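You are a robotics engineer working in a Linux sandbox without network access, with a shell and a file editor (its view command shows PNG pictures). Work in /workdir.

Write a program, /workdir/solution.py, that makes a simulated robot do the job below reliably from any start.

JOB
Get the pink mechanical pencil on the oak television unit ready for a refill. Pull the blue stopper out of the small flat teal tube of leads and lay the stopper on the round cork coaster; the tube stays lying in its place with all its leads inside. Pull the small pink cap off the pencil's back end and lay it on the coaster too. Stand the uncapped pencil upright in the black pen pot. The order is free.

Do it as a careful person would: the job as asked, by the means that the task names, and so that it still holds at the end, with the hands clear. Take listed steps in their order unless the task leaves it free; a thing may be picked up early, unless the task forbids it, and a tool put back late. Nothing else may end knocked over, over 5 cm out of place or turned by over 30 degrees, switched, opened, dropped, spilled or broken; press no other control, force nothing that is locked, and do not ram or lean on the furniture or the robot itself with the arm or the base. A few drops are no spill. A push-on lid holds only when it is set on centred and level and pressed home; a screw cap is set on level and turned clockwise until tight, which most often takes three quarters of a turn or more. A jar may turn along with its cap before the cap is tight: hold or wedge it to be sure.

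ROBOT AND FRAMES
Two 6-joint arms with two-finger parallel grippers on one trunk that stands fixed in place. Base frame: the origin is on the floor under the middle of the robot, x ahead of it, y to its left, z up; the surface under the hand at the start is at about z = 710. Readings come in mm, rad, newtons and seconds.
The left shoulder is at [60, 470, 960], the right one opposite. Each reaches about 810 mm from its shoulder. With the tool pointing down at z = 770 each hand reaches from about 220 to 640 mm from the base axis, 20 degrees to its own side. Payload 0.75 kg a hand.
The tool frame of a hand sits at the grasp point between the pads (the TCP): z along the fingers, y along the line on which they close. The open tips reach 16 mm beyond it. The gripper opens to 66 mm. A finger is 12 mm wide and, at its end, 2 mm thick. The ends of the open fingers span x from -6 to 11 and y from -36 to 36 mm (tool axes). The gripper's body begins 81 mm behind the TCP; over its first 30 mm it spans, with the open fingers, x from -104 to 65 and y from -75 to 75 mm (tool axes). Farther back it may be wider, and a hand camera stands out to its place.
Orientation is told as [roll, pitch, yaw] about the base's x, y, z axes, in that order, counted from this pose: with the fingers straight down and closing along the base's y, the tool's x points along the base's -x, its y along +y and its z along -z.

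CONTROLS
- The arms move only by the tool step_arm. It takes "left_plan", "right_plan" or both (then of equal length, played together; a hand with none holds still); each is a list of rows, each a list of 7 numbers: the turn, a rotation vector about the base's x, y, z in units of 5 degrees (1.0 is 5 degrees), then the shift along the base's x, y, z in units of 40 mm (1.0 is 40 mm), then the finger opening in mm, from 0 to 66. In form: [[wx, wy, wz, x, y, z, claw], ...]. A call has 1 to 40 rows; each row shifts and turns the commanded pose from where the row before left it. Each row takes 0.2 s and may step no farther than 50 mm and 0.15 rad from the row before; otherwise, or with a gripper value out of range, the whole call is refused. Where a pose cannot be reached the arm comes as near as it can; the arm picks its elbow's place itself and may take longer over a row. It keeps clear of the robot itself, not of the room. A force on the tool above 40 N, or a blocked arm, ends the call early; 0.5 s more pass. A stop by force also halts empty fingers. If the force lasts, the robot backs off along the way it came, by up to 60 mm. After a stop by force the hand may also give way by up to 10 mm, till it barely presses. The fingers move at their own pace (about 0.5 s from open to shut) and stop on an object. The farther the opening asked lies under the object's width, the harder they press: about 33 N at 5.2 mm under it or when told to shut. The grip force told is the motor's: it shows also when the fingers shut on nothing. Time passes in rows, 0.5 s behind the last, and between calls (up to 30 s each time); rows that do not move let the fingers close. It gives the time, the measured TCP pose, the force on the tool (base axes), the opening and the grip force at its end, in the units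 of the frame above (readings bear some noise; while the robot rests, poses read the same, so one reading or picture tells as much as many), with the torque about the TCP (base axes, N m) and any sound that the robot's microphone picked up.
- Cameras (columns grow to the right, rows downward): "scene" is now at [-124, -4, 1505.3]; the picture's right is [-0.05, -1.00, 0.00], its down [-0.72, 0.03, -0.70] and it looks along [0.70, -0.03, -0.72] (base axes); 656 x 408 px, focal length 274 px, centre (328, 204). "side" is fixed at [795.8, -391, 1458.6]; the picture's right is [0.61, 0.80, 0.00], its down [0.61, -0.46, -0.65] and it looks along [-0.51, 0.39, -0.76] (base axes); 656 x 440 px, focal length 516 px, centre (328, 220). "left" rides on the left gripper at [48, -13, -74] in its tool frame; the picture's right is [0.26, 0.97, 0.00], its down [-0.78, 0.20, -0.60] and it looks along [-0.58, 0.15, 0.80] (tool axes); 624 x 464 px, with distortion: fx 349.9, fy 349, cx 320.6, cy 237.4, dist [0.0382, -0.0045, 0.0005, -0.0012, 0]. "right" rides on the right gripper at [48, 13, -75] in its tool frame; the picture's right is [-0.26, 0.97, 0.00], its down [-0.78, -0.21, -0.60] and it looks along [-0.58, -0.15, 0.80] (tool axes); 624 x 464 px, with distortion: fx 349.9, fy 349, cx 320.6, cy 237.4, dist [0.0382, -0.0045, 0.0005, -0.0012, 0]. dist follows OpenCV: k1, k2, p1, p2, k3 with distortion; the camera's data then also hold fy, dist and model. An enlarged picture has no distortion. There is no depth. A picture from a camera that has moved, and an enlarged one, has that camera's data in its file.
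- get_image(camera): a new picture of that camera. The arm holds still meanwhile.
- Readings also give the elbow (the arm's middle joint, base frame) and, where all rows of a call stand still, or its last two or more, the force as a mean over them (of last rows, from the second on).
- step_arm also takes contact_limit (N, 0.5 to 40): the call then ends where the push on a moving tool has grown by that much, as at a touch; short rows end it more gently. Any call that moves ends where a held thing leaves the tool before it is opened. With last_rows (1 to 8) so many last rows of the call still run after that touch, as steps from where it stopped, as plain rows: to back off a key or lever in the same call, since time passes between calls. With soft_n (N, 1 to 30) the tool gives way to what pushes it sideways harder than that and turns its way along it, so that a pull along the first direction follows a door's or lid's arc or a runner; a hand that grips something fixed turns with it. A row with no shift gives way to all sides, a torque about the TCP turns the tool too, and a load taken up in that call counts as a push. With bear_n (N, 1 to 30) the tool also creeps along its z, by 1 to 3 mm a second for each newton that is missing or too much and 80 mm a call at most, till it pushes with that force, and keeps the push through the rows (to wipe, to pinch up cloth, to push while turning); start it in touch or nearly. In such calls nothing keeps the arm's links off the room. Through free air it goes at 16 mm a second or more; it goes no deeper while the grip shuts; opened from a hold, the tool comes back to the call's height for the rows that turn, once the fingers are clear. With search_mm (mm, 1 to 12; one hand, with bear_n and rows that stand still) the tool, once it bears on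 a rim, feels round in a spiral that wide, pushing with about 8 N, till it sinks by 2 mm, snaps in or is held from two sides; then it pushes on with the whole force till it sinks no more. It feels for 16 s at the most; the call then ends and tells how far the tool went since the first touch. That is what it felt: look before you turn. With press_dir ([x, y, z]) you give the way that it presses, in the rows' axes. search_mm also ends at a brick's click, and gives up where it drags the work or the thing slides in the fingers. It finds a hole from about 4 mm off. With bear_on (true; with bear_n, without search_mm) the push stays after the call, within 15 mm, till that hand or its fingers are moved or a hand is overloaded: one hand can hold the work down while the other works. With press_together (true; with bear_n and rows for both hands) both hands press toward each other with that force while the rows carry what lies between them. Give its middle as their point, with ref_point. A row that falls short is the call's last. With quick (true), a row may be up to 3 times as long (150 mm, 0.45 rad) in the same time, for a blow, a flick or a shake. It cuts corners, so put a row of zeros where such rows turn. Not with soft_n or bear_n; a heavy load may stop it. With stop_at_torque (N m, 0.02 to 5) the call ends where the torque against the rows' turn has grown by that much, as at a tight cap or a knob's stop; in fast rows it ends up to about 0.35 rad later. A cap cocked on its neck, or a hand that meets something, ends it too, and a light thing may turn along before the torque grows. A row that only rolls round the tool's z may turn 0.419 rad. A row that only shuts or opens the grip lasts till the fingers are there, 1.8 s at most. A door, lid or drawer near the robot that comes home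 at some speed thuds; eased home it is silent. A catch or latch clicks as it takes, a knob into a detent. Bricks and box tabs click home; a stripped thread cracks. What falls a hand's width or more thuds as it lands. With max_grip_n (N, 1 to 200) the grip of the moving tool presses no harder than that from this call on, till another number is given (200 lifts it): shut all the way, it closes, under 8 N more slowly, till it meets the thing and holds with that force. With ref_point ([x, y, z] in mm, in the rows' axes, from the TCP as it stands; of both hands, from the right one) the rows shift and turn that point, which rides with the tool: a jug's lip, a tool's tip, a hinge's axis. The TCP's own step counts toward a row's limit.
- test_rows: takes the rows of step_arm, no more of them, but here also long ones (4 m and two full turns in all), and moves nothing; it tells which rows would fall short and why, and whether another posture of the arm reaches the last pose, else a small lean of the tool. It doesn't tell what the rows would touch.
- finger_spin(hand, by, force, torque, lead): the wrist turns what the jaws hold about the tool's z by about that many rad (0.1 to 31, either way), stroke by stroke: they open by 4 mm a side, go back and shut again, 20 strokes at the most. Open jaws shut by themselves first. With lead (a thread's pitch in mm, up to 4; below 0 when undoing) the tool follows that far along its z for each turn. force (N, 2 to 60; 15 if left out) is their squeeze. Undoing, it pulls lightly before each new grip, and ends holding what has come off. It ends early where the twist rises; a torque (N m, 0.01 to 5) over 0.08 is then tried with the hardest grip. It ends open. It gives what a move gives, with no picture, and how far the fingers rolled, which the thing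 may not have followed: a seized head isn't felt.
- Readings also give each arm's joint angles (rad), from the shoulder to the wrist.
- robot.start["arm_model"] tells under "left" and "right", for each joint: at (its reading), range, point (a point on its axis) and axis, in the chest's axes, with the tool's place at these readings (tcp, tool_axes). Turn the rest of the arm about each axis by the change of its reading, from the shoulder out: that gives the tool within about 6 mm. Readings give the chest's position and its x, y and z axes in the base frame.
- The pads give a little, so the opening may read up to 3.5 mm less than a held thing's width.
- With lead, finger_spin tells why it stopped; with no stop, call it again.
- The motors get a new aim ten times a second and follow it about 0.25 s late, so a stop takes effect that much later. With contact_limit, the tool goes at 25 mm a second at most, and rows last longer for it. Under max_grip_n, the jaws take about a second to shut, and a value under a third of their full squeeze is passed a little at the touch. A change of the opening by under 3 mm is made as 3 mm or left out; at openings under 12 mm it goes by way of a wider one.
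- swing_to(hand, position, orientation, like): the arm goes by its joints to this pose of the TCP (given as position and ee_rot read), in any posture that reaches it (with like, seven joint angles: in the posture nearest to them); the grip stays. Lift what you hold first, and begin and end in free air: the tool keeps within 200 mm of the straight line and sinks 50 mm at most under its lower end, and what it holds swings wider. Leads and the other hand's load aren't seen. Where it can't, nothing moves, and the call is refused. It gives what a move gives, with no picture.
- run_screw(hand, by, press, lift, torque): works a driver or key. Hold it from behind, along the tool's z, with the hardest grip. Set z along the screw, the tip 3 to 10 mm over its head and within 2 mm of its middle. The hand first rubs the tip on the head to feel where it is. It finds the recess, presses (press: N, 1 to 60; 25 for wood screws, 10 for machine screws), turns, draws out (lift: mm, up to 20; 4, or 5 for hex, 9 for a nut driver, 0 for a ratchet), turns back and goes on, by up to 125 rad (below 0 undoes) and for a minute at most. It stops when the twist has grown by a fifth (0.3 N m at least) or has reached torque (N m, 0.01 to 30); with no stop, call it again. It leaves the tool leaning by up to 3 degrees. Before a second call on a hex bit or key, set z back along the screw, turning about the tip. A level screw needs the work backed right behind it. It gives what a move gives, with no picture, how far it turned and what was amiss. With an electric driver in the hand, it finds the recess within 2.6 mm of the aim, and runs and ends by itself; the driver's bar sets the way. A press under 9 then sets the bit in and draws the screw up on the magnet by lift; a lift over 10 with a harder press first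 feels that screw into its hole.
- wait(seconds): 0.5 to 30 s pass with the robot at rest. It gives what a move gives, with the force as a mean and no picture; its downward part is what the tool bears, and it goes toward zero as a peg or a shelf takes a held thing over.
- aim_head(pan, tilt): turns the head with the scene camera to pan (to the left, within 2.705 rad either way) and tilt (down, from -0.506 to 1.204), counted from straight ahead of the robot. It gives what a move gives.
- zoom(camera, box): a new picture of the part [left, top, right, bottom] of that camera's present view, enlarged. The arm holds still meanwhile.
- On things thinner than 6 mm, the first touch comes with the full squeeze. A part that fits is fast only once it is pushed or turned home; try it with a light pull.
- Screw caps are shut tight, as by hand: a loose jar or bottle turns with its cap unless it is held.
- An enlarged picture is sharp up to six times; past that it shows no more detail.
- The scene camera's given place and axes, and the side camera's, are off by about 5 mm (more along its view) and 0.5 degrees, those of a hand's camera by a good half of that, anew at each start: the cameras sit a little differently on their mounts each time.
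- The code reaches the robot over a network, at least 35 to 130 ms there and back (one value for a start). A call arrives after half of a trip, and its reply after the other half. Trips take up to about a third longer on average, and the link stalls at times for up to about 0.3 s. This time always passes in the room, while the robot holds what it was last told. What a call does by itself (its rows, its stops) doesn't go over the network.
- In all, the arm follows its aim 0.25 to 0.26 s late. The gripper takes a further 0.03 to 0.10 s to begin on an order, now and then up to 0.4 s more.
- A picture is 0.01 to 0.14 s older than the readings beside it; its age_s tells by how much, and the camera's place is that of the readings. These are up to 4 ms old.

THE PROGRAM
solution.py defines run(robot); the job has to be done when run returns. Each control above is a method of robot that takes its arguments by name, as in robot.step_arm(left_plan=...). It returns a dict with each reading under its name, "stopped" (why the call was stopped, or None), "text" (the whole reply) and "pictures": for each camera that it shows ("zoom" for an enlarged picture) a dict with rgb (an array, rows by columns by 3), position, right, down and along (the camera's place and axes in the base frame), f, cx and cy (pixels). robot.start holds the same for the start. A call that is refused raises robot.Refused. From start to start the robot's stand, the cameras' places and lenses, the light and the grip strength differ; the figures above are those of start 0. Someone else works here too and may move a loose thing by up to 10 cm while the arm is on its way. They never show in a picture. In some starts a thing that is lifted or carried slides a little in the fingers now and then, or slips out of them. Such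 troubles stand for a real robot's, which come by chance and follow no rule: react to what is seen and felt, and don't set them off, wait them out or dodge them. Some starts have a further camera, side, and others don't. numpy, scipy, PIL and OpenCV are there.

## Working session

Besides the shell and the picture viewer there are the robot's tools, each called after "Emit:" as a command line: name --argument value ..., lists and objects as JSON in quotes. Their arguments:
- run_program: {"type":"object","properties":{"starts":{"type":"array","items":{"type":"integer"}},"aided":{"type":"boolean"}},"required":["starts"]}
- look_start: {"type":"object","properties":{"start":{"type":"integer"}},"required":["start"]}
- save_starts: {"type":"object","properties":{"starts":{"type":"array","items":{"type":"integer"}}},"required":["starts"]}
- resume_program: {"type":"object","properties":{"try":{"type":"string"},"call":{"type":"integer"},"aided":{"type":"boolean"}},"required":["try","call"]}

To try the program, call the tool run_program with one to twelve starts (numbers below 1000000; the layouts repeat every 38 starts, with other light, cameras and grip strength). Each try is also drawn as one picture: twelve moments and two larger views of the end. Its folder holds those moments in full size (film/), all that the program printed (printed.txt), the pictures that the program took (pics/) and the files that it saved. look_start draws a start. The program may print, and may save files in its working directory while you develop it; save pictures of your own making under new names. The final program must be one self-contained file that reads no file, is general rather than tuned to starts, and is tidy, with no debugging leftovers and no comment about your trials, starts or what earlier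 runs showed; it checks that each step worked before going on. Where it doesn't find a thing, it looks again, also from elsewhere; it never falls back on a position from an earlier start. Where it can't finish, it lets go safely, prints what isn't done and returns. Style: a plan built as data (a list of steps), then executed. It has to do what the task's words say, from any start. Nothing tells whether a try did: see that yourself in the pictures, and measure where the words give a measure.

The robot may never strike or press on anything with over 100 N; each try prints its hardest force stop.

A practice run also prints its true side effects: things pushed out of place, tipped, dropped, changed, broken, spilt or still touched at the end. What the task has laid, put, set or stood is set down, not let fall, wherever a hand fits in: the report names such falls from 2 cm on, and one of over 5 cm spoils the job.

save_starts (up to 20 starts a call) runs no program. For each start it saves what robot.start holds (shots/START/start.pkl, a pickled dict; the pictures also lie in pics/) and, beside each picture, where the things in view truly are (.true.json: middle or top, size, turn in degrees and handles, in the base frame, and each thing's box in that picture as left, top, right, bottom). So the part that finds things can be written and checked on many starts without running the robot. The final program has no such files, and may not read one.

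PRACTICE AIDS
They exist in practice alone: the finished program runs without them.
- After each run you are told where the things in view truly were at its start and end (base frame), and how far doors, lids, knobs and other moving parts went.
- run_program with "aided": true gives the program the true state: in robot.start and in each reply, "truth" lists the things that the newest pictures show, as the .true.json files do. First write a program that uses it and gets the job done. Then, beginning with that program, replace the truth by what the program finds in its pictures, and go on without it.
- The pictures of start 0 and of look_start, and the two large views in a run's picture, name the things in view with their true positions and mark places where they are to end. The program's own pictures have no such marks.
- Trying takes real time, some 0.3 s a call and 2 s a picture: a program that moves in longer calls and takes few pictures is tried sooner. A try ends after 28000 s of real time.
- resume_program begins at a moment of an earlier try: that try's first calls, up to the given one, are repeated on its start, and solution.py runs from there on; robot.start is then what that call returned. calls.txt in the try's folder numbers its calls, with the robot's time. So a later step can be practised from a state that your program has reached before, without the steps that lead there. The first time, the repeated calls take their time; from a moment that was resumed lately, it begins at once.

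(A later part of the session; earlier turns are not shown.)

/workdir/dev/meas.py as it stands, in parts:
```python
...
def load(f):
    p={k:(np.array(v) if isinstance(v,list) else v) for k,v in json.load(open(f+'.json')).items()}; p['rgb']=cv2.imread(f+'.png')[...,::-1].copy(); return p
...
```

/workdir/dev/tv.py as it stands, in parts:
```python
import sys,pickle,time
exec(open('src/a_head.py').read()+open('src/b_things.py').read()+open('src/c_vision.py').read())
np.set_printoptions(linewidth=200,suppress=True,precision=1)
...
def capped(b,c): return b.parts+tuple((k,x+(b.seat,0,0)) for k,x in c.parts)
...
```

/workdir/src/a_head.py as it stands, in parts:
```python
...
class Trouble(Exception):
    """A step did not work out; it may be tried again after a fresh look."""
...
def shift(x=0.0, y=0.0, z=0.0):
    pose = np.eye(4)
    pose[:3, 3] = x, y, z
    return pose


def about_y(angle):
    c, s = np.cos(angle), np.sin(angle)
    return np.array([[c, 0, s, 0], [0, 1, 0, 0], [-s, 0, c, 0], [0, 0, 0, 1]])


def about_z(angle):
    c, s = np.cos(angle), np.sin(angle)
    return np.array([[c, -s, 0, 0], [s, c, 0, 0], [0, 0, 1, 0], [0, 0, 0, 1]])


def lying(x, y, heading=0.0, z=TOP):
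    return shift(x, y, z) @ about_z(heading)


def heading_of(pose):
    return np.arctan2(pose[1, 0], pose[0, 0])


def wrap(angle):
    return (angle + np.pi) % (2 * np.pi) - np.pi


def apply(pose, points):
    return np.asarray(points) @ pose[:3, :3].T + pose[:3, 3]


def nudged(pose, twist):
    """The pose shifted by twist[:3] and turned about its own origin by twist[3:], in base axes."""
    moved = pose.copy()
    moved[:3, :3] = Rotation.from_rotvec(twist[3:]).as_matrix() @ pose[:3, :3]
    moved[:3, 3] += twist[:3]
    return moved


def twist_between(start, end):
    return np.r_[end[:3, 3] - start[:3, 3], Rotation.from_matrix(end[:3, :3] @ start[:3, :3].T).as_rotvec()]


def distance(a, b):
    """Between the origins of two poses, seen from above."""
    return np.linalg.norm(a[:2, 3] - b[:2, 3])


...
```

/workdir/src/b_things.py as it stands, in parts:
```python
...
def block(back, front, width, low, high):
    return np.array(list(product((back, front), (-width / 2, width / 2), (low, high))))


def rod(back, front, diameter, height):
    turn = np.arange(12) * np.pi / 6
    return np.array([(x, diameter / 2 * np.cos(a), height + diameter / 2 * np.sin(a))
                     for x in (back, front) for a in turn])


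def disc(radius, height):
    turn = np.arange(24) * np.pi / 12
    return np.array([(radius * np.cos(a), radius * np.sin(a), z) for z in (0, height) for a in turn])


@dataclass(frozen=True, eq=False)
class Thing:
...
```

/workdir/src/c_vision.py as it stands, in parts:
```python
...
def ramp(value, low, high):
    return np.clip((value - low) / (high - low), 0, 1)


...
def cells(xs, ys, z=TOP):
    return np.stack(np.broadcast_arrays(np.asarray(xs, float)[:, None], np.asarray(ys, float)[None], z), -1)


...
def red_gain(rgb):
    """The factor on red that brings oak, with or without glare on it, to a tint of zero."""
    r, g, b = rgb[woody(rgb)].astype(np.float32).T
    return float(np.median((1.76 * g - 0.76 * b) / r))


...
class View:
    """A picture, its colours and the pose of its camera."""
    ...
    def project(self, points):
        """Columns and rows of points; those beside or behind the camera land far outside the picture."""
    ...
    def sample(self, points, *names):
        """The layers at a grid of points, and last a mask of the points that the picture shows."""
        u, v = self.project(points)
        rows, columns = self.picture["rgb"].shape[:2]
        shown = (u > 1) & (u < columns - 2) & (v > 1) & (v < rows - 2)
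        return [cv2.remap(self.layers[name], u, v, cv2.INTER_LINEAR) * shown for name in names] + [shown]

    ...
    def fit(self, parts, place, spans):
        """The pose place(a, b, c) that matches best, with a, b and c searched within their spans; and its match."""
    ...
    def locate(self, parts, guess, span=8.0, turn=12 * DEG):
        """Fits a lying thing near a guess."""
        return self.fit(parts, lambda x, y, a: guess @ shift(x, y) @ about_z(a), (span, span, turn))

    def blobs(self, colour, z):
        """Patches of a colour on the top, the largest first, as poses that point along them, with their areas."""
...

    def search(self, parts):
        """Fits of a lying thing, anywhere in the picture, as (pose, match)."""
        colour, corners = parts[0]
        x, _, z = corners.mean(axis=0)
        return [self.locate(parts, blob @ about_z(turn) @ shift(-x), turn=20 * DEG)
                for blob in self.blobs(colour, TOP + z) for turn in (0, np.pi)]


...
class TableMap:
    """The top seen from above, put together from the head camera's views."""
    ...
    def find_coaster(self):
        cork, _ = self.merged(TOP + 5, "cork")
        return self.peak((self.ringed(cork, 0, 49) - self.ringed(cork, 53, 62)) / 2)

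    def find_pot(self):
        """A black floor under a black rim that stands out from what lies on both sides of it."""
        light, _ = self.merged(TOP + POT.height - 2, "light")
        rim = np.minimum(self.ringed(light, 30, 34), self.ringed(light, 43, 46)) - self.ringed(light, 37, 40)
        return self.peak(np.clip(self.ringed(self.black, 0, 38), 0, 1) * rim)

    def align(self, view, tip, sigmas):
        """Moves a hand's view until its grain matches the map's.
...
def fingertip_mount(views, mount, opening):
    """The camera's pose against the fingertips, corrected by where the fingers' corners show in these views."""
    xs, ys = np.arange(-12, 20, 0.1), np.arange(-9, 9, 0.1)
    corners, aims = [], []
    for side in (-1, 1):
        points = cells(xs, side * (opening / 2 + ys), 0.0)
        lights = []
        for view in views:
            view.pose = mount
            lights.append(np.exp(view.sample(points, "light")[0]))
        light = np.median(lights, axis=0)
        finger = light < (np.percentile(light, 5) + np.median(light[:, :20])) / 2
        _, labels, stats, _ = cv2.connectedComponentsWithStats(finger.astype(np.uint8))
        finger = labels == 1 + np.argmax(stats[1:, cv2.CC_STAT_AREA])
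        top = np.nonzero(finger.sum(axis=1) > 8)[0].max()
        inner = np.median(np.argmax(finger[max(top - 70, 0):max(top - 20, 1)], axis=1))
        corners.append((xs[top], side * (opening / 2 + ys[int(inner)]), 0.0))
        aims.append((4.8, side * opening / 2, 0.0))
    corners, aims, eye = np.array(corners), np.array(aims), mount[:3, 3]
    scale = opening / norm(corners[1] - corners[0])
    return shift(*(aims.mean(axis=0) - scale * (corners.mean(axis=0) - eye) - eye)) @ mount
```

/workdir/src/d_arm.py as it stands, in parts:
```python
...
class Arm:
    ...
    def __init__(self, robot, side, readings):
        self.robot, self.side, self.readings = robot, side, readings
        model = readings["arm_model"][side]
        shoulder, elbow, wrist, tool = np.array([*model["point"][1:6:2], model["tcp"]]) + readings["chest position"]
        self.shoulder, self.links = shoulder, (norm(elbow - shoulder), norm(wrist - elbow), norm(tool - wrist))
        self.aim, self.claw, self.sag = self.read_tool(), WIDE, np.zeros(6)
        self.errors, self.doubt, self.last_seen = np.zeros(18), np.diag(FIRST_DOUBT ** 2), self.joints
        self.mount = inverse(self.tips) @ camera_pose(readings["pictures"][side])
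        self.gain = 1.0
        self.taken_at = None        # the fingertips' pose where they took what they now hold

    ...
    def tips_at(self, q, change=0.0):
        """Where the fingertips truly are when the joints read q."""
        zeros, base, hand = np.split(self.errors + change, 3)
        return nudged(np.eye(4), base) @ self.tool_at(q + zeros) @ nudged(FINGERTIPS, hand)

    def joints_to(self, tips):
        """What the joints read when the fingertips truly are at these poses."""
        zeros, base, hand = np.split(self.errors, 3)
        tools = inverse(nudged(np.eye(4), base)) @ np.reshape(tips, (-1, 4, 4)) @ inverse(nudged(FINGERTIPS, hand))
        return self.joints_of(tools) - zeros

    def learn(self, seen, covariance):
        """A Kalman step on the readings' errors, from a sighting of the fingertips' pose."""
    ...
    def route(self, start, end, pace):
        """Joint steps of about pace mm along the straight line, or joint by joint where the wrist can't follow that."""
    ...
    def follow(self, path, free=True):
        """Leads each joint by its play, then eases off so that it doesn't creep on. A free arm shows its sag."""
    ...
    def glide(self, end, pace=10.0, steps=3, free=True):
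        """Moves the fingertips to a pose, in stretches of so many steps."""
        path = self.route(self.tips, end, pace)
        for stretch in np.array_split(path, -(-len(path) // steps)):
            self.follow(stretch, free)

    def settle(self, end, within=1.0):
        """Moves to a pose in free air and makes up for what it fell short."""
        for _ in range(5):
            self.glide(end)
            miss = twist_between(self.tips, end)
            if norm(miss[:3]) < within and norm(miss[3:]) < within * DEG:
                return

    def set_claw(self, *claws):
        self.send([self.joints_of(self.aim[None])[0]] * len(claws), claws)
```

```bash
cd /workdir; python3 - <<'E'
s=open('src/b_things.py').read()
i=s.index('@dataclass')
s=s[:i]+'''def row(back, front, radius):
    return tuple((x, 0, radius) for x in np.linspace(back + radius, front - radius, int((front - back) / 12) + 1))


@dataclass(frozen=True, eq=False)
class Thing:
    """Its origin is on the surface under its middle; x runs along it, toward the end that bears a cap."""
    name: str
    height: float
    footprint: tuple            # discs as (x, y, radius)
    parts: tuple = ()           # convex pieces as (colour, corners); the first one's colour is searched for
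    carry_at: tuple = (0.0,)    # where along x it may be picked up
    sides: int = 2              # from how many sides
    hold_at: float = 0.0        # where along x it is held against the pull on its cap
    seat: float = 0.0           # where along x the middle of its cap sits


TUBE = Thing("lead tube", 6.0, row(-32, 43, 6), carry_at=(-12, 0, 12), hold_at=-24, seat=37.8, parts=(
    ("teal", block(-32.2, -4.8, 11, 0, 6)), ("white", block(-4.8, 23.6, 9, 5.9, 6)),
    ("teal", block(23.6, 32.2, 11, 0, 6))))
STOPPER = Thing("stopper", 6.0, ((0, 0, 7),), sides=4, parts=(("blue", block(-5.4, 5.4, 11.4, 0.2, 5.8)),))
PENCIL = Thing("pencil", 11.0, row(-64, 76, 5.5), carry_at=(-25, -5, 12), hold_at=-28, seat=69.5, parts=(
    ("pink", rod(-16.5, 49, 9.3, 5.3)), ("red", rod(-44.5, -16.5, 10.7, 5.4)), ("red", rod(49, 58.5, 9.8, 5.2))))
CAP = Thing("pencil cap", 8.0, row(-7, 7, 4), parts=(("pink", rod(-7, 6, 7.4, 4.6)),))
COASTER = Thing("coaster", 6.0, ((0, 0, 50),))
POT = Thing("pen pot", 98.0, tuple((38 * np.cos(a), 38 * np.sin(a), 3) for a in np.arange(20) * np.pi / 10))
CAP_OF = {TUBE: STOPPER, PENCIL: CAP}


def seated(body):
    """The parts of the body's cap, where they are while it is on."""
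    return tuple((colour, corners + (body.seat, 0, 0)) for colour, corners in CAP_OF[body].parts)

'''
s=s.replace('''def disc(radius, height):
    turn = np.arange(24) * np.pi / 12
    return np.array([(radius * np.cos(a), radius * np.sin(a), z) for z in (0, height) for a in turn])


''','')
open('src/b_things.py','w').write(s)
E
cat > src/e_room.py <<'E'
# ---------------------------------------------------------------- choosing poses

DOWN = np.diag([1.0, -1.0, -1.0, 1.0])
LEANS = np.array([-50, -43, -35, -25, -12, 0, 12, 21, 28, 34]) * DEG
MIDDLE = lying(400, 0)      # both hands reach this spot with ease

# The hand as balls (x, y, z, radius) in the fingertips' frame: fingers, rail, camera, bracket and wrist.
HAND = np.array([(0, side * y, z, radius) for side in (-1, 1)
                 for y, z, radius in ((14, -6, 6), (18, -22, 10), (22, -45, 16), (26, -75, 24))]
                + [(x, y, -115, 26) for x in (-17, 17) for y in (-57, -19, 19, 57)]
                + [(52, -15, -100, 16), (52, 15, -100, 16), (-86, 0, -115, 30), (-55, 0, -125, 26),
                   (0, 0, -165, 42), (0, 0, -216, 42)], float)

# What stands in the way is told as upright posts (x, y, top, radius).
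PLATFORM = np.array([[-9780, 0, 840, 10000]], float)
TABLE = np.array([[0, 0, TOP, 10000]], float)


def posts_of(thing, pose):
    discs = np.array(thing.footprint, float)
    return np.column_stack([apply(pose, discs * (1, 1, 0) + (0, 0, thing.height)), discs[:, 2]])


def balls_of(thing, pose=np.eye(4)):
    discs = np.array(thing.footprint, float)
    return np.column_stack([apply(pose, discs * (1, 1, 0) + (0, 0, thing.height / 2)), discs[:, 2]])


def placed(balls, poses):
    return balls[:, :3] @ poses[:, :3, :3].transpose(0, 2, 1) + poses[:, None, :3, 3]


def squeeze(room):
    """The cost of having only this share of the room that is wanted."""
    return np.where(room > 0.15, 8 * np.clip(1 - room, 0, 1) ** 2, np.inf)


def crowding(balls, poses, posts):
    """For each pose of the balls, the cost of their nearness to the posts. Tall posts are given more room."""
    centres, room = placed(balls, poses), np.ones(len(poses))
    for x, y, top, radius in posts:
        beside = np.maximum(np.hypot(centres[..., 0] - x, centres[..., 1] - y) - radius, 0)
        gap = np.hypot(beside, np.maximum(centres[..., 2] - top, 0)) - balls[:, 3]
        room = np.minimum(room, gap.min(axis=1) / min(top - TOP + 6, 28))
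    return squeeze(room)


def strain(joints):
    """For each posture, the cost of its nearness to the joints' limits."""
    room = np.minimum(joints - LOWEST, HIGHEST - joints) / (0.2, 0.15, 0.45, 0.5, 0.3, 0.3)
    return np.where(room.min(axis=1) > 0, 3 * (np.clip(1 - room, 0, 1) ** 2).sum(axis=1), np.inf)


def grip_pose(along, facing, lean):
    """The fingertips against a lying thing, just over the surface. The hand's camera faces a way and is raised by lean."""
    return shift(along, 0, 0.5 + 5 * abs(np.sin(lean))) @ about_z(facing) @ about_y(-lean) @ DOWN


def grips_at(alongs, sides=2, skew=0.0):
    return np.array([grip_pose(along, skew + 2 * np.pi * side / sides, lean)
                     for along in alongs for side in range(sides) for lean in LEANS])


def poor_sight(grips):
    """The cost of a low camera, which sees the top at a flat angle."""
    return ramp(-grips[:, 2, 0], -0.35, 0.8) ** 2


def spots_round(pose, reach, spacing, turns):
    """Lying poses on a grid round this one, at each of these turns from it."""
    steps = np.arange(-reach, reach + 1, spacing)
    return np.array([shift(x, y) @ pose @ about_z(turn) for x in steps for y in steps for turn in turns
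                     if np.hypot(x, y) <= reach])


def offsets(spots, pose):
    """How far each spot is shifted and how far it is turned from a pose."""
    turned = wrap(np.arctan2(spots[:, 1, 0], spots[:, 0, 0]) - heading_of(pose))
    return norm(spots[:, :2, 3] - pose[:2, 3], axis=1), np.abs(turned)


def cheapest(costs):
    return np.unravel_index(np.argmin(costs), costs.shape)

E
cat > src/f_job.py <<'E'
# ---------------------------------------------------------------- the job

SURVEYED = ((400, 160), (400, -160), (640, 160), (640, -160))
HOVER = 60.0
PULL_CLEAR = 30.0       # how far from its seat a pulled cap is set down


class Job:
    def __init__(self, robot):
        self.robot = robot
        readings = dict(robot.start)
        self.arms = self.left, self.right = Arm(robot, "left", readings), Arm(robot, "right", readings)
        self.scene = View(robot.start["pictures"]["scene"], 1.0)
        self.gain, self.map = None, None
        self.poses, self.capped, self.home = {}, {}, None

    # ------------------------------------------------------------ looking

    def zoom(self, x, y, z=TOP, width=135):
        """The head camera's enlarged picture round a point."""
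        rows, columns = self.scene.picture["rgb"].shape[:2]
        height = width * rows // columns
        u, v = self.scene.project((x, y, z))
        left, top = int(np.clip(u - width / 2, 0, columns - width)), int(np.clip(v - height / 2, 0, rows - height))
        return self.robot.zoom(camera="scene", box=[left, top, left + width, top + height])["pictures"]["zoom"]

    def survey(self):
        """Maps the top and finds the things on it, with both arms out of the way."""
        pictures = [self.zoom(x, y) for x, y in SURVEYED]
        self.gain = red_gain(np.vstack([picture["rgb"] for picture in pictures]))
        self.map = TableMap([View(picture, self.gain) for picture in pictures])
        before, self.poses = self.poses, {}
        for thing, (pose, score) in ((COASTER, self.map.find_coaster()), (POT, self.map.find_pot())):
            if score > 0.3:
                self.poses[thing] = pose
        for body in CAP_OF:
            self.find_pair(self.map.views, body, before.get(body))

    def find_pair(self, views, body, before):
        """Finds a body and its cap, on it or apart from it."""
        cap = CAP_OF[body]
        fits = [(match, view, pose) for view in views for pose, match in view.search(body.parts + seated(body))]
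        match, view, pose = max(fits, key=lambda fit: fit[0], default=(0, None, None))
        self.capped[body] = match > 0.2 and view.match(seated(body), pose[None])[0] > 0.3
        if self.capped[body]:
            self.poses[body], self.poses[cap] = pose, pose @ shift(body.seat)
            return
        fits = [fit for view in views for fit in view.search(body.parts) if fit[1] > 0.2]
        if fits:
            self.poses[body] = max(fits, key=lambda fit: fit[1])[0]
        fits = [fit for view in views for fit in view.search(cap.parts, 90 * DEG) if fit[1] > 0.2]
        if body in self.poses:
            axis = posts_of(body, self.poses[body])[:, :2]
            fits = [fit for fit in fits if norm(axis - fit[0][:2, 3], axis=1).min() > 8]
        if fits:
            self.poses[cap] = max(fits, key=lambda fit: fit[1])[0]

    def sight(self, arm, sigmas=(5, 2.5, 1.5, 1)):
        """The hand's view, placed by the wood grain; the arm learns from it where it truly is."""
        view = arm.view()
        return view if self.place_view(arm, view, arm.tips, sigmas) else None

    def place_view(self, arm, view, guess, sigmas):
        view.pose = guess @ arm.mount
        tips, match, covariance = self.map.align(view, guess, sigmas)
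        if match > 0.55:
            arm.learn(tips, covariance)
        view.pose = arm.tips @ arm.mount
        return match > 0.55

    def calibrate(self, arm):
        """Finds the fingertips in the hand's camera, and the hand over the map."""
        side = np.sign(arm.shoulder[1])
        for x, y in ((380, 110), (360, 220), (440, 170)):
            self.travel(arm, lying(x, side * y, np.pi, TOP + 170) @ DOWN)
            view = arm.view()
            arm.gain = red_gain(view.picture["rgb"])
            views = [View(picture, arm.gain) for picture in (view.picture, self.robot.start["pictures"][arm.side])]
            arm.mount = fingertip_mount(views, arm.mount, WIDE)
            for x, y, turn in sorted(product((0, -25, 25), (0, -25, 25), (0, -0.1, 0.1)), key=np.count_nonzero):
                if self.place_view(arm, views[0], nudged(arm.tips, (x, y, 0, 0, 0, turn)), (8, 5, 2.5, 1.5, 1)):
                    return
        raise Trouble(f"the {arm.side} hand can't find its place over the top")

    def get_ready(self):
        for arm in self.arms:
            self.park(arm)
        self.survey()
        for arm in self.arms:
            self.calibrate(arm)
            self.park(arm)

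    def parts_of(self, thing):
        return thing.parts + (seated(thing) if self.capped.get(thing) else ())

    def check_unmoved(self):
        """No bare wood may show where the pot and the coaster were."""
        things = [thing for thing in (POT, COASTER) if thing in self.poses]
        if things:
            view = View(self.zoom(*np.mean([self.poses[thing][:2, 3] for thing in things], axis=0)), self.gain)
            for thing in things:
                floor = apply(self.poses[thing], cells(range(-28, 29), range(-28, 29), 4.0))
                if (view.sample(floor, "oak")[0] > 0.7).mean() > 0.15:
                    raise Trouble(f"the {thing.name} has been moved")

    # ------------------------------------------------------------ choosing

    def posts(self, *but):
        """All that stands in the way, but for these things and their caps."""
        but += tuple(CAP_OF[body] for body in but if self.capped.get(body))
        return np.vstack([PLATFORM] + [posts_of(thing, pose) for thing, pose in self.poses.items() if thing not in but])

    @staticmethod
    def cost(arm, tips, posts):
        """How awkward each of these fingertip poses is."""
        flat = tips.reshape(-1, 4, 4)
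        cost = strain(arm.joints_to(flat))
        reached = np.isfinite(cost)
        cost[reached] += crowding(HAND, flat[reached], posts)
        return cost.reshape(tips.shape[:-2])

    def pulling_costs(self, body, spots):
        """For each spot of the body, the cost of the best pair of grips for pulling its cap, and those grips."""
        holds, pulls, posts = grips_at([body.hold_at]), grips_at([body.seat]), self.posts(body)
        front = (placed(HAND, holds)[..., 0] + HAND[:, 3]).max(axis=1)
        back = (placed(HAND, pulls)[..., 0] - HAND[:, 3]).min(axis=1)
        holding = self.cost(self.left, spots[:, None] @ holds, posts) + poor_sight(holds)
        pulling = self.cost(self.right, spots[:, None] @ pulls, posts) + poor_sight(pulls)
        costs = holding[:, :, None] + pulling[:, None, :] + squeeze((back - front[:, None]) / 35)
        costs = costs.reshape(len(spots), -1)
        hold, pull = np.divmod(costs.argmin(axis=1), len(pulls))
        return costs.min(axis=1), holds[hold], pulls[pull]

    def carrying(self, thing, spots, costs, alongs=None):
        """The best way to bring a thing to one of these spots: its cost, the arm, the grip, the held pose, the spot.

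        A grip that is askew turns the thing square to the fingers as they shut.
        """
        alongs, pose = alongs or thing.carry_at, self.poses[thing]
        skews = np.array([0, -12, 12, -24, 24]) * DEG
        held = grips_at(alongs, thing.sides)
        grips = np.array([grips_at(alongs, thing.sides, skew) for skew in skews])
        posts = self.posts(thing)
        best = (np.inf,)
        for arm in self.arms:
            taking = self.cost(arm, pose @ grips, posts) + 6 * np.abs(skews)[:, None]
            grip = grips[taking.argmin(axis=0), np.arange(len(held))]
            travel = arm.joints_to(spots[:, None] @ held).reshape(len(spots), -1, 6) - arm.joints_to(pose @ grip)
            total = (taking.min(axis=0) + poor_sight(held) + self.cost(arm, spots[:, None] @ held, posts)
                     + costs[:, None] + 0.15 * (travel ** 2).sum(axis=2))
            spot, way = cheapest(total)
            if total[spot, way] < best[0]:
                best = total[spot, way], arm, grip[way], held[way], spots[spot]
        if len(best) == 1:
            raise Trouble(f"no hand can bring the {thing.name} there")
        return best

    # ------------------------------------------------------------ moving

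    def travel(self, arm, end, load=None, held=None):
        """Up, across at the least height that is clear, and down. An empty hand stays above the pot's height."""
        start, other = arm.tips, self.right if arm is self.left else self.left
        balls = HAND if load is None else np.vstack([HAND, balls_of(load, inverse(held))])
        tops = placed(HAND, other.tips[None])[0] + HAND[:, 3:] * (0, 0, 1)
        posts = np.vstack([self.posts(load), TABLE, np.column_stack([tops, HAND[:, 3]])])
        least = max(start[2, 3], end[2, 3], TOP + (20 if load else 130))
        options = []
        for height in least + np.arange(0, 161, 20):
            above = [shift(z=height - pose[2, 3]) @ pose for pose in (start, end)]
            path = np.array([arm.tips_at(q) for q in arm.route(*above, 15)])
            options.append((min(crowding(balls, path, posts).max(), 20) + (height - least) / 50, height, above))
        *_, above = min(options)
        for pose in (*above, end):
            if norm(twist_between(arm.tips, pose) * np.repeat([1, 200], 3)) > 8:
                arm.glide(pose, *((10.0, 3) if load else (28.0, 12)))

    def park(self, arm):
        self.travel(arm, lying(300, 380 * np.sign(arm.shoulder[1]), np.pi, TOP + 225) @ DOWN)

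    def line_up(self, arm, thing, grip, height):
        """Looks for the thing from the hand and tells how far the fingertips are off, in the thing's axes."""
        view = self.sight(arm)
        if view is None:
            raise Trouble(f"the {arm.side} hand can't find its place over the top")
        pose, match = view.locate(self.parts_of(thing), self.poses[thing])
        if match < 0.15:
            raise Trouble(f"the {thing.name} is not where it was")
        self.poses[thing] = pose
        return twist_between(shift(z=height) @ grip, inverse(pose) @ arm.tips)

    def take(self, arm, thing, grip):
        """Brings the open fingers down round the thing, by sight, and shuts them on it."""
        self.travel(arm, shift(z=HOVER + 50) @ self.poses[thing] @ grip)
        self.check_unmoved()
        arm.set_claw(AJAR)
        for height in (HOVER, 18):
            arm.settle(shift(z=height) @ self.poses[thing] @ grip, 3.0)
            self.line_up(arm, thing, grip, height)
        for _ in range(4):
            arm.settle(shift(z=5) @ self.poses[thing] @ grip)
            arm.glide(self.poses[thing] @ grip, free=False)
            miss = self.line_up(arm, thing, grip, 0)
            if np.all(np.abs(miss) < (1.5, 2.5, 1.5, 0.05, 0.07, 0.05)):
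                break
        else:
            raise Trouble(f"the fingers can't be lined up on the {thing.name}")
        arm.taken_at = arm.tips
        arm.set_claw(18.0, 14.0, 10.0, SHUT, SHUT)
        self.check_held(arm, thing)

    @staticmethod
    def check_held(arm, thing):
        if not 2.5 < arm.opening < 17:
            raise Trouble(f"the {thing.name} is not in the {arm.side} hand")

    def release(self, arm):
        """Opens gently and lifts the fingers clear."""
        if arm.claw == SHUT:
            arm.set_claw(*(min(arm.opening + more, WIDE) for more in (0, 3.5, 7, 12, 17)))
        arm.taken_at = None
        arm.glide(shift(z=25) @ arm.tips, 6.0, 5)

    def lower(self, arm, end):
        arm.settle(shift(z=7) @ end, 1.5)
        arm.glide(end, 4.0, free=False)

    def carry(self, thing, spots, costs, alongs=None):
        _, arm, grip, held, spot = self.carrying(thing, spots, costs, alongs)
        self.take(arm, thing, grip)
        if thing is TUBE and self.home is None:
            self.home = self.poses[TUBE]
        self.travel(arm, shift(z=15) @ spot @ held, thing, held)
        self.check_held(arm, thing)
        self.check_unmoved()
        self.lower(arm, spot @ held)
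        self.poses[thing] = spot
        self.release(arm)

    def clear_hands(self):
        for arm in (self.right, self.left):
            if arm.claw == SHUT:
                self.release(arm)
            self.park(arm)

    # ------------------------------------------------------------ the steps

    def working_spots(self, body):
        """Spots for the body with their costs: of the pull there, of fetching its cap after, and of the way there."""
        cap, pose = CAP_OF[body], self.poses[body]
        spots = np.concatenate([pose[None], spots_round(pose, 30, 10, np.arange(-9, 10) * 10 * DEG),
                                spots_round(MIDDLE, 160, 40, np.arange(24) * 15 * DEG)])
        costs, holds, pulls = self.pulling_costs(body, spots)
        shifted, turned = offsets(spots, pose)
        costs += shifted / (25 if body is TUBE else 150) + turned * (1.5 if body is TUBE else 0.5)
        costs[1:] += 1.0
        costs += crowding(balls_of(body), spots, self.posts(body))
        fine = np.isfinite(costs)
        fetching = (spots[fine] @ shift(body.seat + PULL_CLEAR))[:, None] @ grips_at(cap.carry_at, cap.sides)
        costs[fine] += np.minimum(self.cost(self.left, fetching, self.posts(body)).min(axis=1), 4)
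        return spots, costs, holds[0], pulls[0]

    def uncap(self, body):
        """The left hand holds the body down on the top, and the right one pulls its cap off and sets it down."""
        spots, costs, hold, pull = self.working_spots(body)
        if costs[0] > costs.min() or not np.isfinite(costs[0]):
            return self.carry(body, spots[np.isfinite(costs)], costs[np.isfinite(costs)])
        self.take(self.left, body, hold)
        if body is TUBE and self.home is None:
            self.home = self.poses[TUBE]
        self.take(self.right, body, pull)
        start, apart = self.right.tips, distance(self.left.tips, self.right.tips)
        way = self.poses[body][:3, 0]
        for length in range(5, 90, 5):
            self.right.follow(self.right.joints_to(shift(*length * way) @ start), free=False)
            if distance(self.left.tips, self.right.tips) > apart + 15:
                break
        self.check_held(self.right, CAP_OF[body])
        self.lower(self.right, shift(*PULL_CLEAR * way) @ start)
        self.release(self.right)

    def lay_on_coaster(self, thing):
        self.poses_coaster = spots = spots_round(shift(z=COASTER.height) @ self.poses[COASTER], 24, 12, np.arange(24) * 15 * DEG)
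        costs = offsets(spots, self.poses[COASTER])[0] / 20 + crowding(balls_of(thing), spots, self.posts(thing, COASTER))
        self.carry(thing, spots, costs)

E
python3 - <<'E'
s=open('/workdir/src/c_vision.py').read()
s=s.replace('''    def search(self, parts):''','''    def search(self, parts, turn=20 * DEG):''').replace('''        return [self.locate(parts, blob @ about_z(turn) @ shift(-x), turn=20 * DEG)
                for blob in self.blobs(colour, TOP + z) for turn in (0, np.pi)]''','''        return [self.locate(parts, blob @ about_z(way) @ shift(-x), turn=turn)
                for blob in self.blobs(colour, TOP + z) for way in (0, np.pi)]''').replace("light = np.median(lights, axis=0)","light = np.max(lights, axis=0)")
open('/workdir/src/c_vision.py','w').write(s)
E
cat > dev/plan.py <<'E'
import sys,pickle,time,glob
exec(''.join(open(f).read()+'\n' for f in sorted(glob.glob('src/[a-f]_*.py'))))
np.set_printoptions(linewidth=200,suppress=True,precision=2)
class R: start=pickle.load(open('shots/0/start.pkl','rb'))
def xyh(p): return '(%.0f,%.0f,%.0f°)'%(*p[:2,3],heading_of(p)/DEG)
def gs(g): return '[x%.0f f%.0f l%.0f]'%(g[0,3],heading_of(g)/DEG,np.arcsin(g[2,0])/DEG)
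def layout(o):
    J=Job(R); J.poses={TUBE:lying(416+o[0],120+o[1],np.pi),PENCIL:lying(470+o[0],-63+o[1],-np.pi/2),COASTER:lying(560+o[0],50+o[1]),POT:lying(590+o[0],-150+o[1])}
    J.capped={TUBE:True,PENCIL:True}; return J
def show(J,name,b): 
    c,arm,grip,held,spot=b; print('  ',name,'%.1f'%c,arm.side,gs(grip),xyh(spot),'bend/q5 %s %s'%(arm.joints_to(J.poses[TH]@grip)[0],arm.joints_to(spot@held)[0]))
if __name__=='__main__':
  for o in ((0,0),(50,50),(100,0),(50,0)):
    J=layout(o); print(o)
    for body in (TUBE,PENCIL):
        TH=body; home=J.poses[body]
        for i in range(3):
            t=time.time(); spots,costs,hold,pull=J.working_spots(body)
            if costs[0]<=costs.min(): break
            f=np.isfinite(costs); b=J.carrying(body,spots[f],costs[f]); show(J,body.name+' %.1fs'%(time.time()-t),b); J.poses[body]=b[-1]
        print('   pull %.1f'%costs[0],gs(hold),gs(pull),J.left.joints_to(J.poses[body]@hold)[0],J.right.joints_to(J.poses[body]@pull)[0])
        TH=cap=CAP_OF[body]; J.capped[body]=False; J.poses[cap]=J.poses[body]@shift(body.seat+30)
        spots=spots_round(shift(z=6)@J.poses[COASTER],24,12,np.arange(24)*15*DEG); costs=offsets(spots,J.poses[COASTER])[0]/20+crowding(balls_of(cap),spots,J.posts(cap,COASTER))
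        co=J.poses.pop(COASTER)
        try: b=J.carrying(cap,spots,costs); show(J,cap.name,b); J.poses[cap]=b[-1]
        except Trouble as e: print(e)
        J.poses[COASTER]=co
        if body is TUBE: J.poses[TUBE]=home
    TH=PENCIL; spots=np.array([J.poses[POT]@about_z(a)@shift(z=70)@about_y(-np.pi/2)@shift(z=-5.3) for a in np.arange(24)*15*DEG])
    try: b=J.carrying(PENCIL,spots,np.zeros(24),(36,42)); show(J,'pot',b)
    except Trouble as e: print(e)
E
python3 dev/plan.py
```

```text
(0, 0)
   lead tube 1.3s 2.8 left [x12 f0 l12] (416,120,-140°) bend/q5 [-0.73  1.13  1.03 -0.15  1.14 -0.65] [-0.71  1.07  1.17 -0.25  0.96 -1.25]
   pull 0.6 [x-24 f0 l28] [x38 f180 l34] [-0.53  1.18  1.01 -0.5   1.18 -0.98] [ 1.12  1.25  0.91 -0.52  0.49 -2.31]
   stopper 0.8 left [x0 f0 l34] (560,50,-60°) bend/q5 [-0.67  1.15  1.12 -0.66  1.1  -0.99] [-0.62  1.23  0.92 -0.51  0.49 -2.32]
   pencil 0.8s 3.2 right [x-25 f180 l12] (360,0,-90°) bend/q5 [0.75 1.26 0.76 0.18 0.98 2.23] [0.98 1.17 0.94 0.15 0.85 2.46]
   pull 0.7 [x-28 f0 l21] [x70 f180 l21] [-0.88  1.    1.35 -0.46  0.54 -2.08] [0.82 0.93 1.51 0.55 0.49 1.93]
   pencil cap 4.9 left [x0 f0 l28] (560,74,-75°) bend/q5 [-1.    1.28  0.81 -0.42  0.68 -2.29] [-0.56  1.28  0.78 -0.48  0.77 -2.1 ]
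   pot 2.4 right [x42 f0 l-50] (595,-150,0°) bend/q5 [ 0.72  1.02  1.64  1.82  0.64 -2.51] [ 0.69  0.94  1.17 -0.8   0.61 -1.88]
(50, 50)
   lead tube 0.9s 5.8 left [x12 f0 l12] (440,120,-135°) bend/q5 [-0.6   1.16  0.97 -0.13  1.19 -0.54] [-0.67  1.11  1.07 -0.25  0.99 -1.32]
   pull 1.2 [x-24 f0 l28] [x38 f180 l34] [-0.5   1.22  0.94 -0.51  1.19 -1.05] [ 1.06  1.27  0.87 -0.35  0.45 -2.59]
   stopper 1.1 left [x0 f0 l34] (598,100,-60°) bend/q5 [-0.64  1.19  1.03 -0.66  1.12 -1.06] [-0.5   1.25  0.88 -0.57  0.56 -2.18]
   pencil 0.7s 4.1 left [x-25 f12 l34] (440,80,-90°) bend/q5 [-0.66  1.29  0.83 -0.64  0.65 -2.  ] [-0.57  1.01  1.44 -1.01  0.59 -1.3 ]
   pull 0.0 [x-28 f0 l21] [x70 f180 l28] [-0.64  1.01  1.34 -0.51  0.63 -1.82] [0.78 1.21 0.96 0.55 0.7  1.98]
   pencil cap 6.1 left [x0 f0 l28] (610,124,-60°) bend/q5 [-0.79  1.23  0.91 -0.53  0.71 -2.01] [-0.47  1.29  0.76 -0.4   0.71 -2.31]
   pot 1.7 right [x42 f180 l34] (645,-100,0°) bend/q5 [0.79 1.25 0.9  0.69 0.66 1.87] [ 0.74  1.17  0.87 -1.19  0.65  1.58]
(100, 0)
   lead tube 0.8s 6.6 left [x-12 f180 l28] (440,120,-135°) bend/q5 [-0.77  1.12  1.15  0.62  0.6   1.91] [-0.92  1.16  1.05  0.56  1.07  1.13]
   pull 1.2 [x-24 f0 l28] [x38 f180 l34] [-0.5   1.22  0.94 -0.51  1.19 -1.05] [ 1.06  1.27  0.87 -0.35  0.45 -2.59]
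no hand can bring the stopper there
   pencil 0.7s 6.0 right [x12 f156 l34] (360,40,-75°) bend/q5 [0.55 1.25 0.91 0.63 0.57 2.07] [0.85 1.15 1.13 0.83 0.68 1.54]
   pull 0.2 [x-28 f0 l12] [x70 f180 l28] [-0.9   0.94  1.44 -0.15  0.57 -2.62] [0.78 1.07 1.26 0.7  0.68 1.56]
no hand can bring the pencil cap there
   pot 1.7 right [x42 f180 l34] (695,-150,0°) bend/q5 [0.8  1.11 1.23 0.87 0.68 1.44] [ 0.61  1.2   0.81 -1.14  0.55  1.45]
(50, 0)
   lead tube 1.0s 4.2 left [x-12 f180 l21] (446,110,-140°) bend/q5 [-0.8   1.04  1.26  0.46  0.62  1.99] [-0.88  1.15  1.04  0.44  1.    1.32]
   pull 1.2 [x-24 f0 l21] [x38 f180 l34] [-0.56  1.24  0.84 -0.37  1.2  -1.1 ] [ 1.07  1.26  0.88 -0.45  0.48 -2.43]
   stopper 3.3 left [x0 f0 l34] (586,50,-60°) bend/q5 [-0.65  1.24  0.93 -0.62  1.2  -1.05] [-0.59  1.31  0.75 -0.46  0.58 -2.36]
   pencil 0.7s 4.7 right [x-25 f168 l34] (400,40,-90°) bend/q5 [0.62 1.23 0.95 0.7  0.62 1.89] [0.88 1.23 0.95 0.69 0.59 1.94]
   pull 0.0 [x-28 f0 l21] [x70 f180 l21] [-0.76  1.    1.36 -0.5   0.58 -1.94] [0.81 1.07 1.21 0.43 0.63 2.07]
   pencil cap 7.2 left [x0 f180 l-43] (610,74,-60°) bend/q5 [-0.85  1.21  1.07 -1.11  0.53  1.63] [-0.52  1.31  0.82 -0.85  0.48  1.19]
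   pot 1.8 right [x42 f180 l34] (645,-151,-15°) bend/q5 [0.79 1.09 1.26 0.91 0.52 1.62] [ 0.73  1.17  0.86 -1.17  0.85  1.7 ]
```

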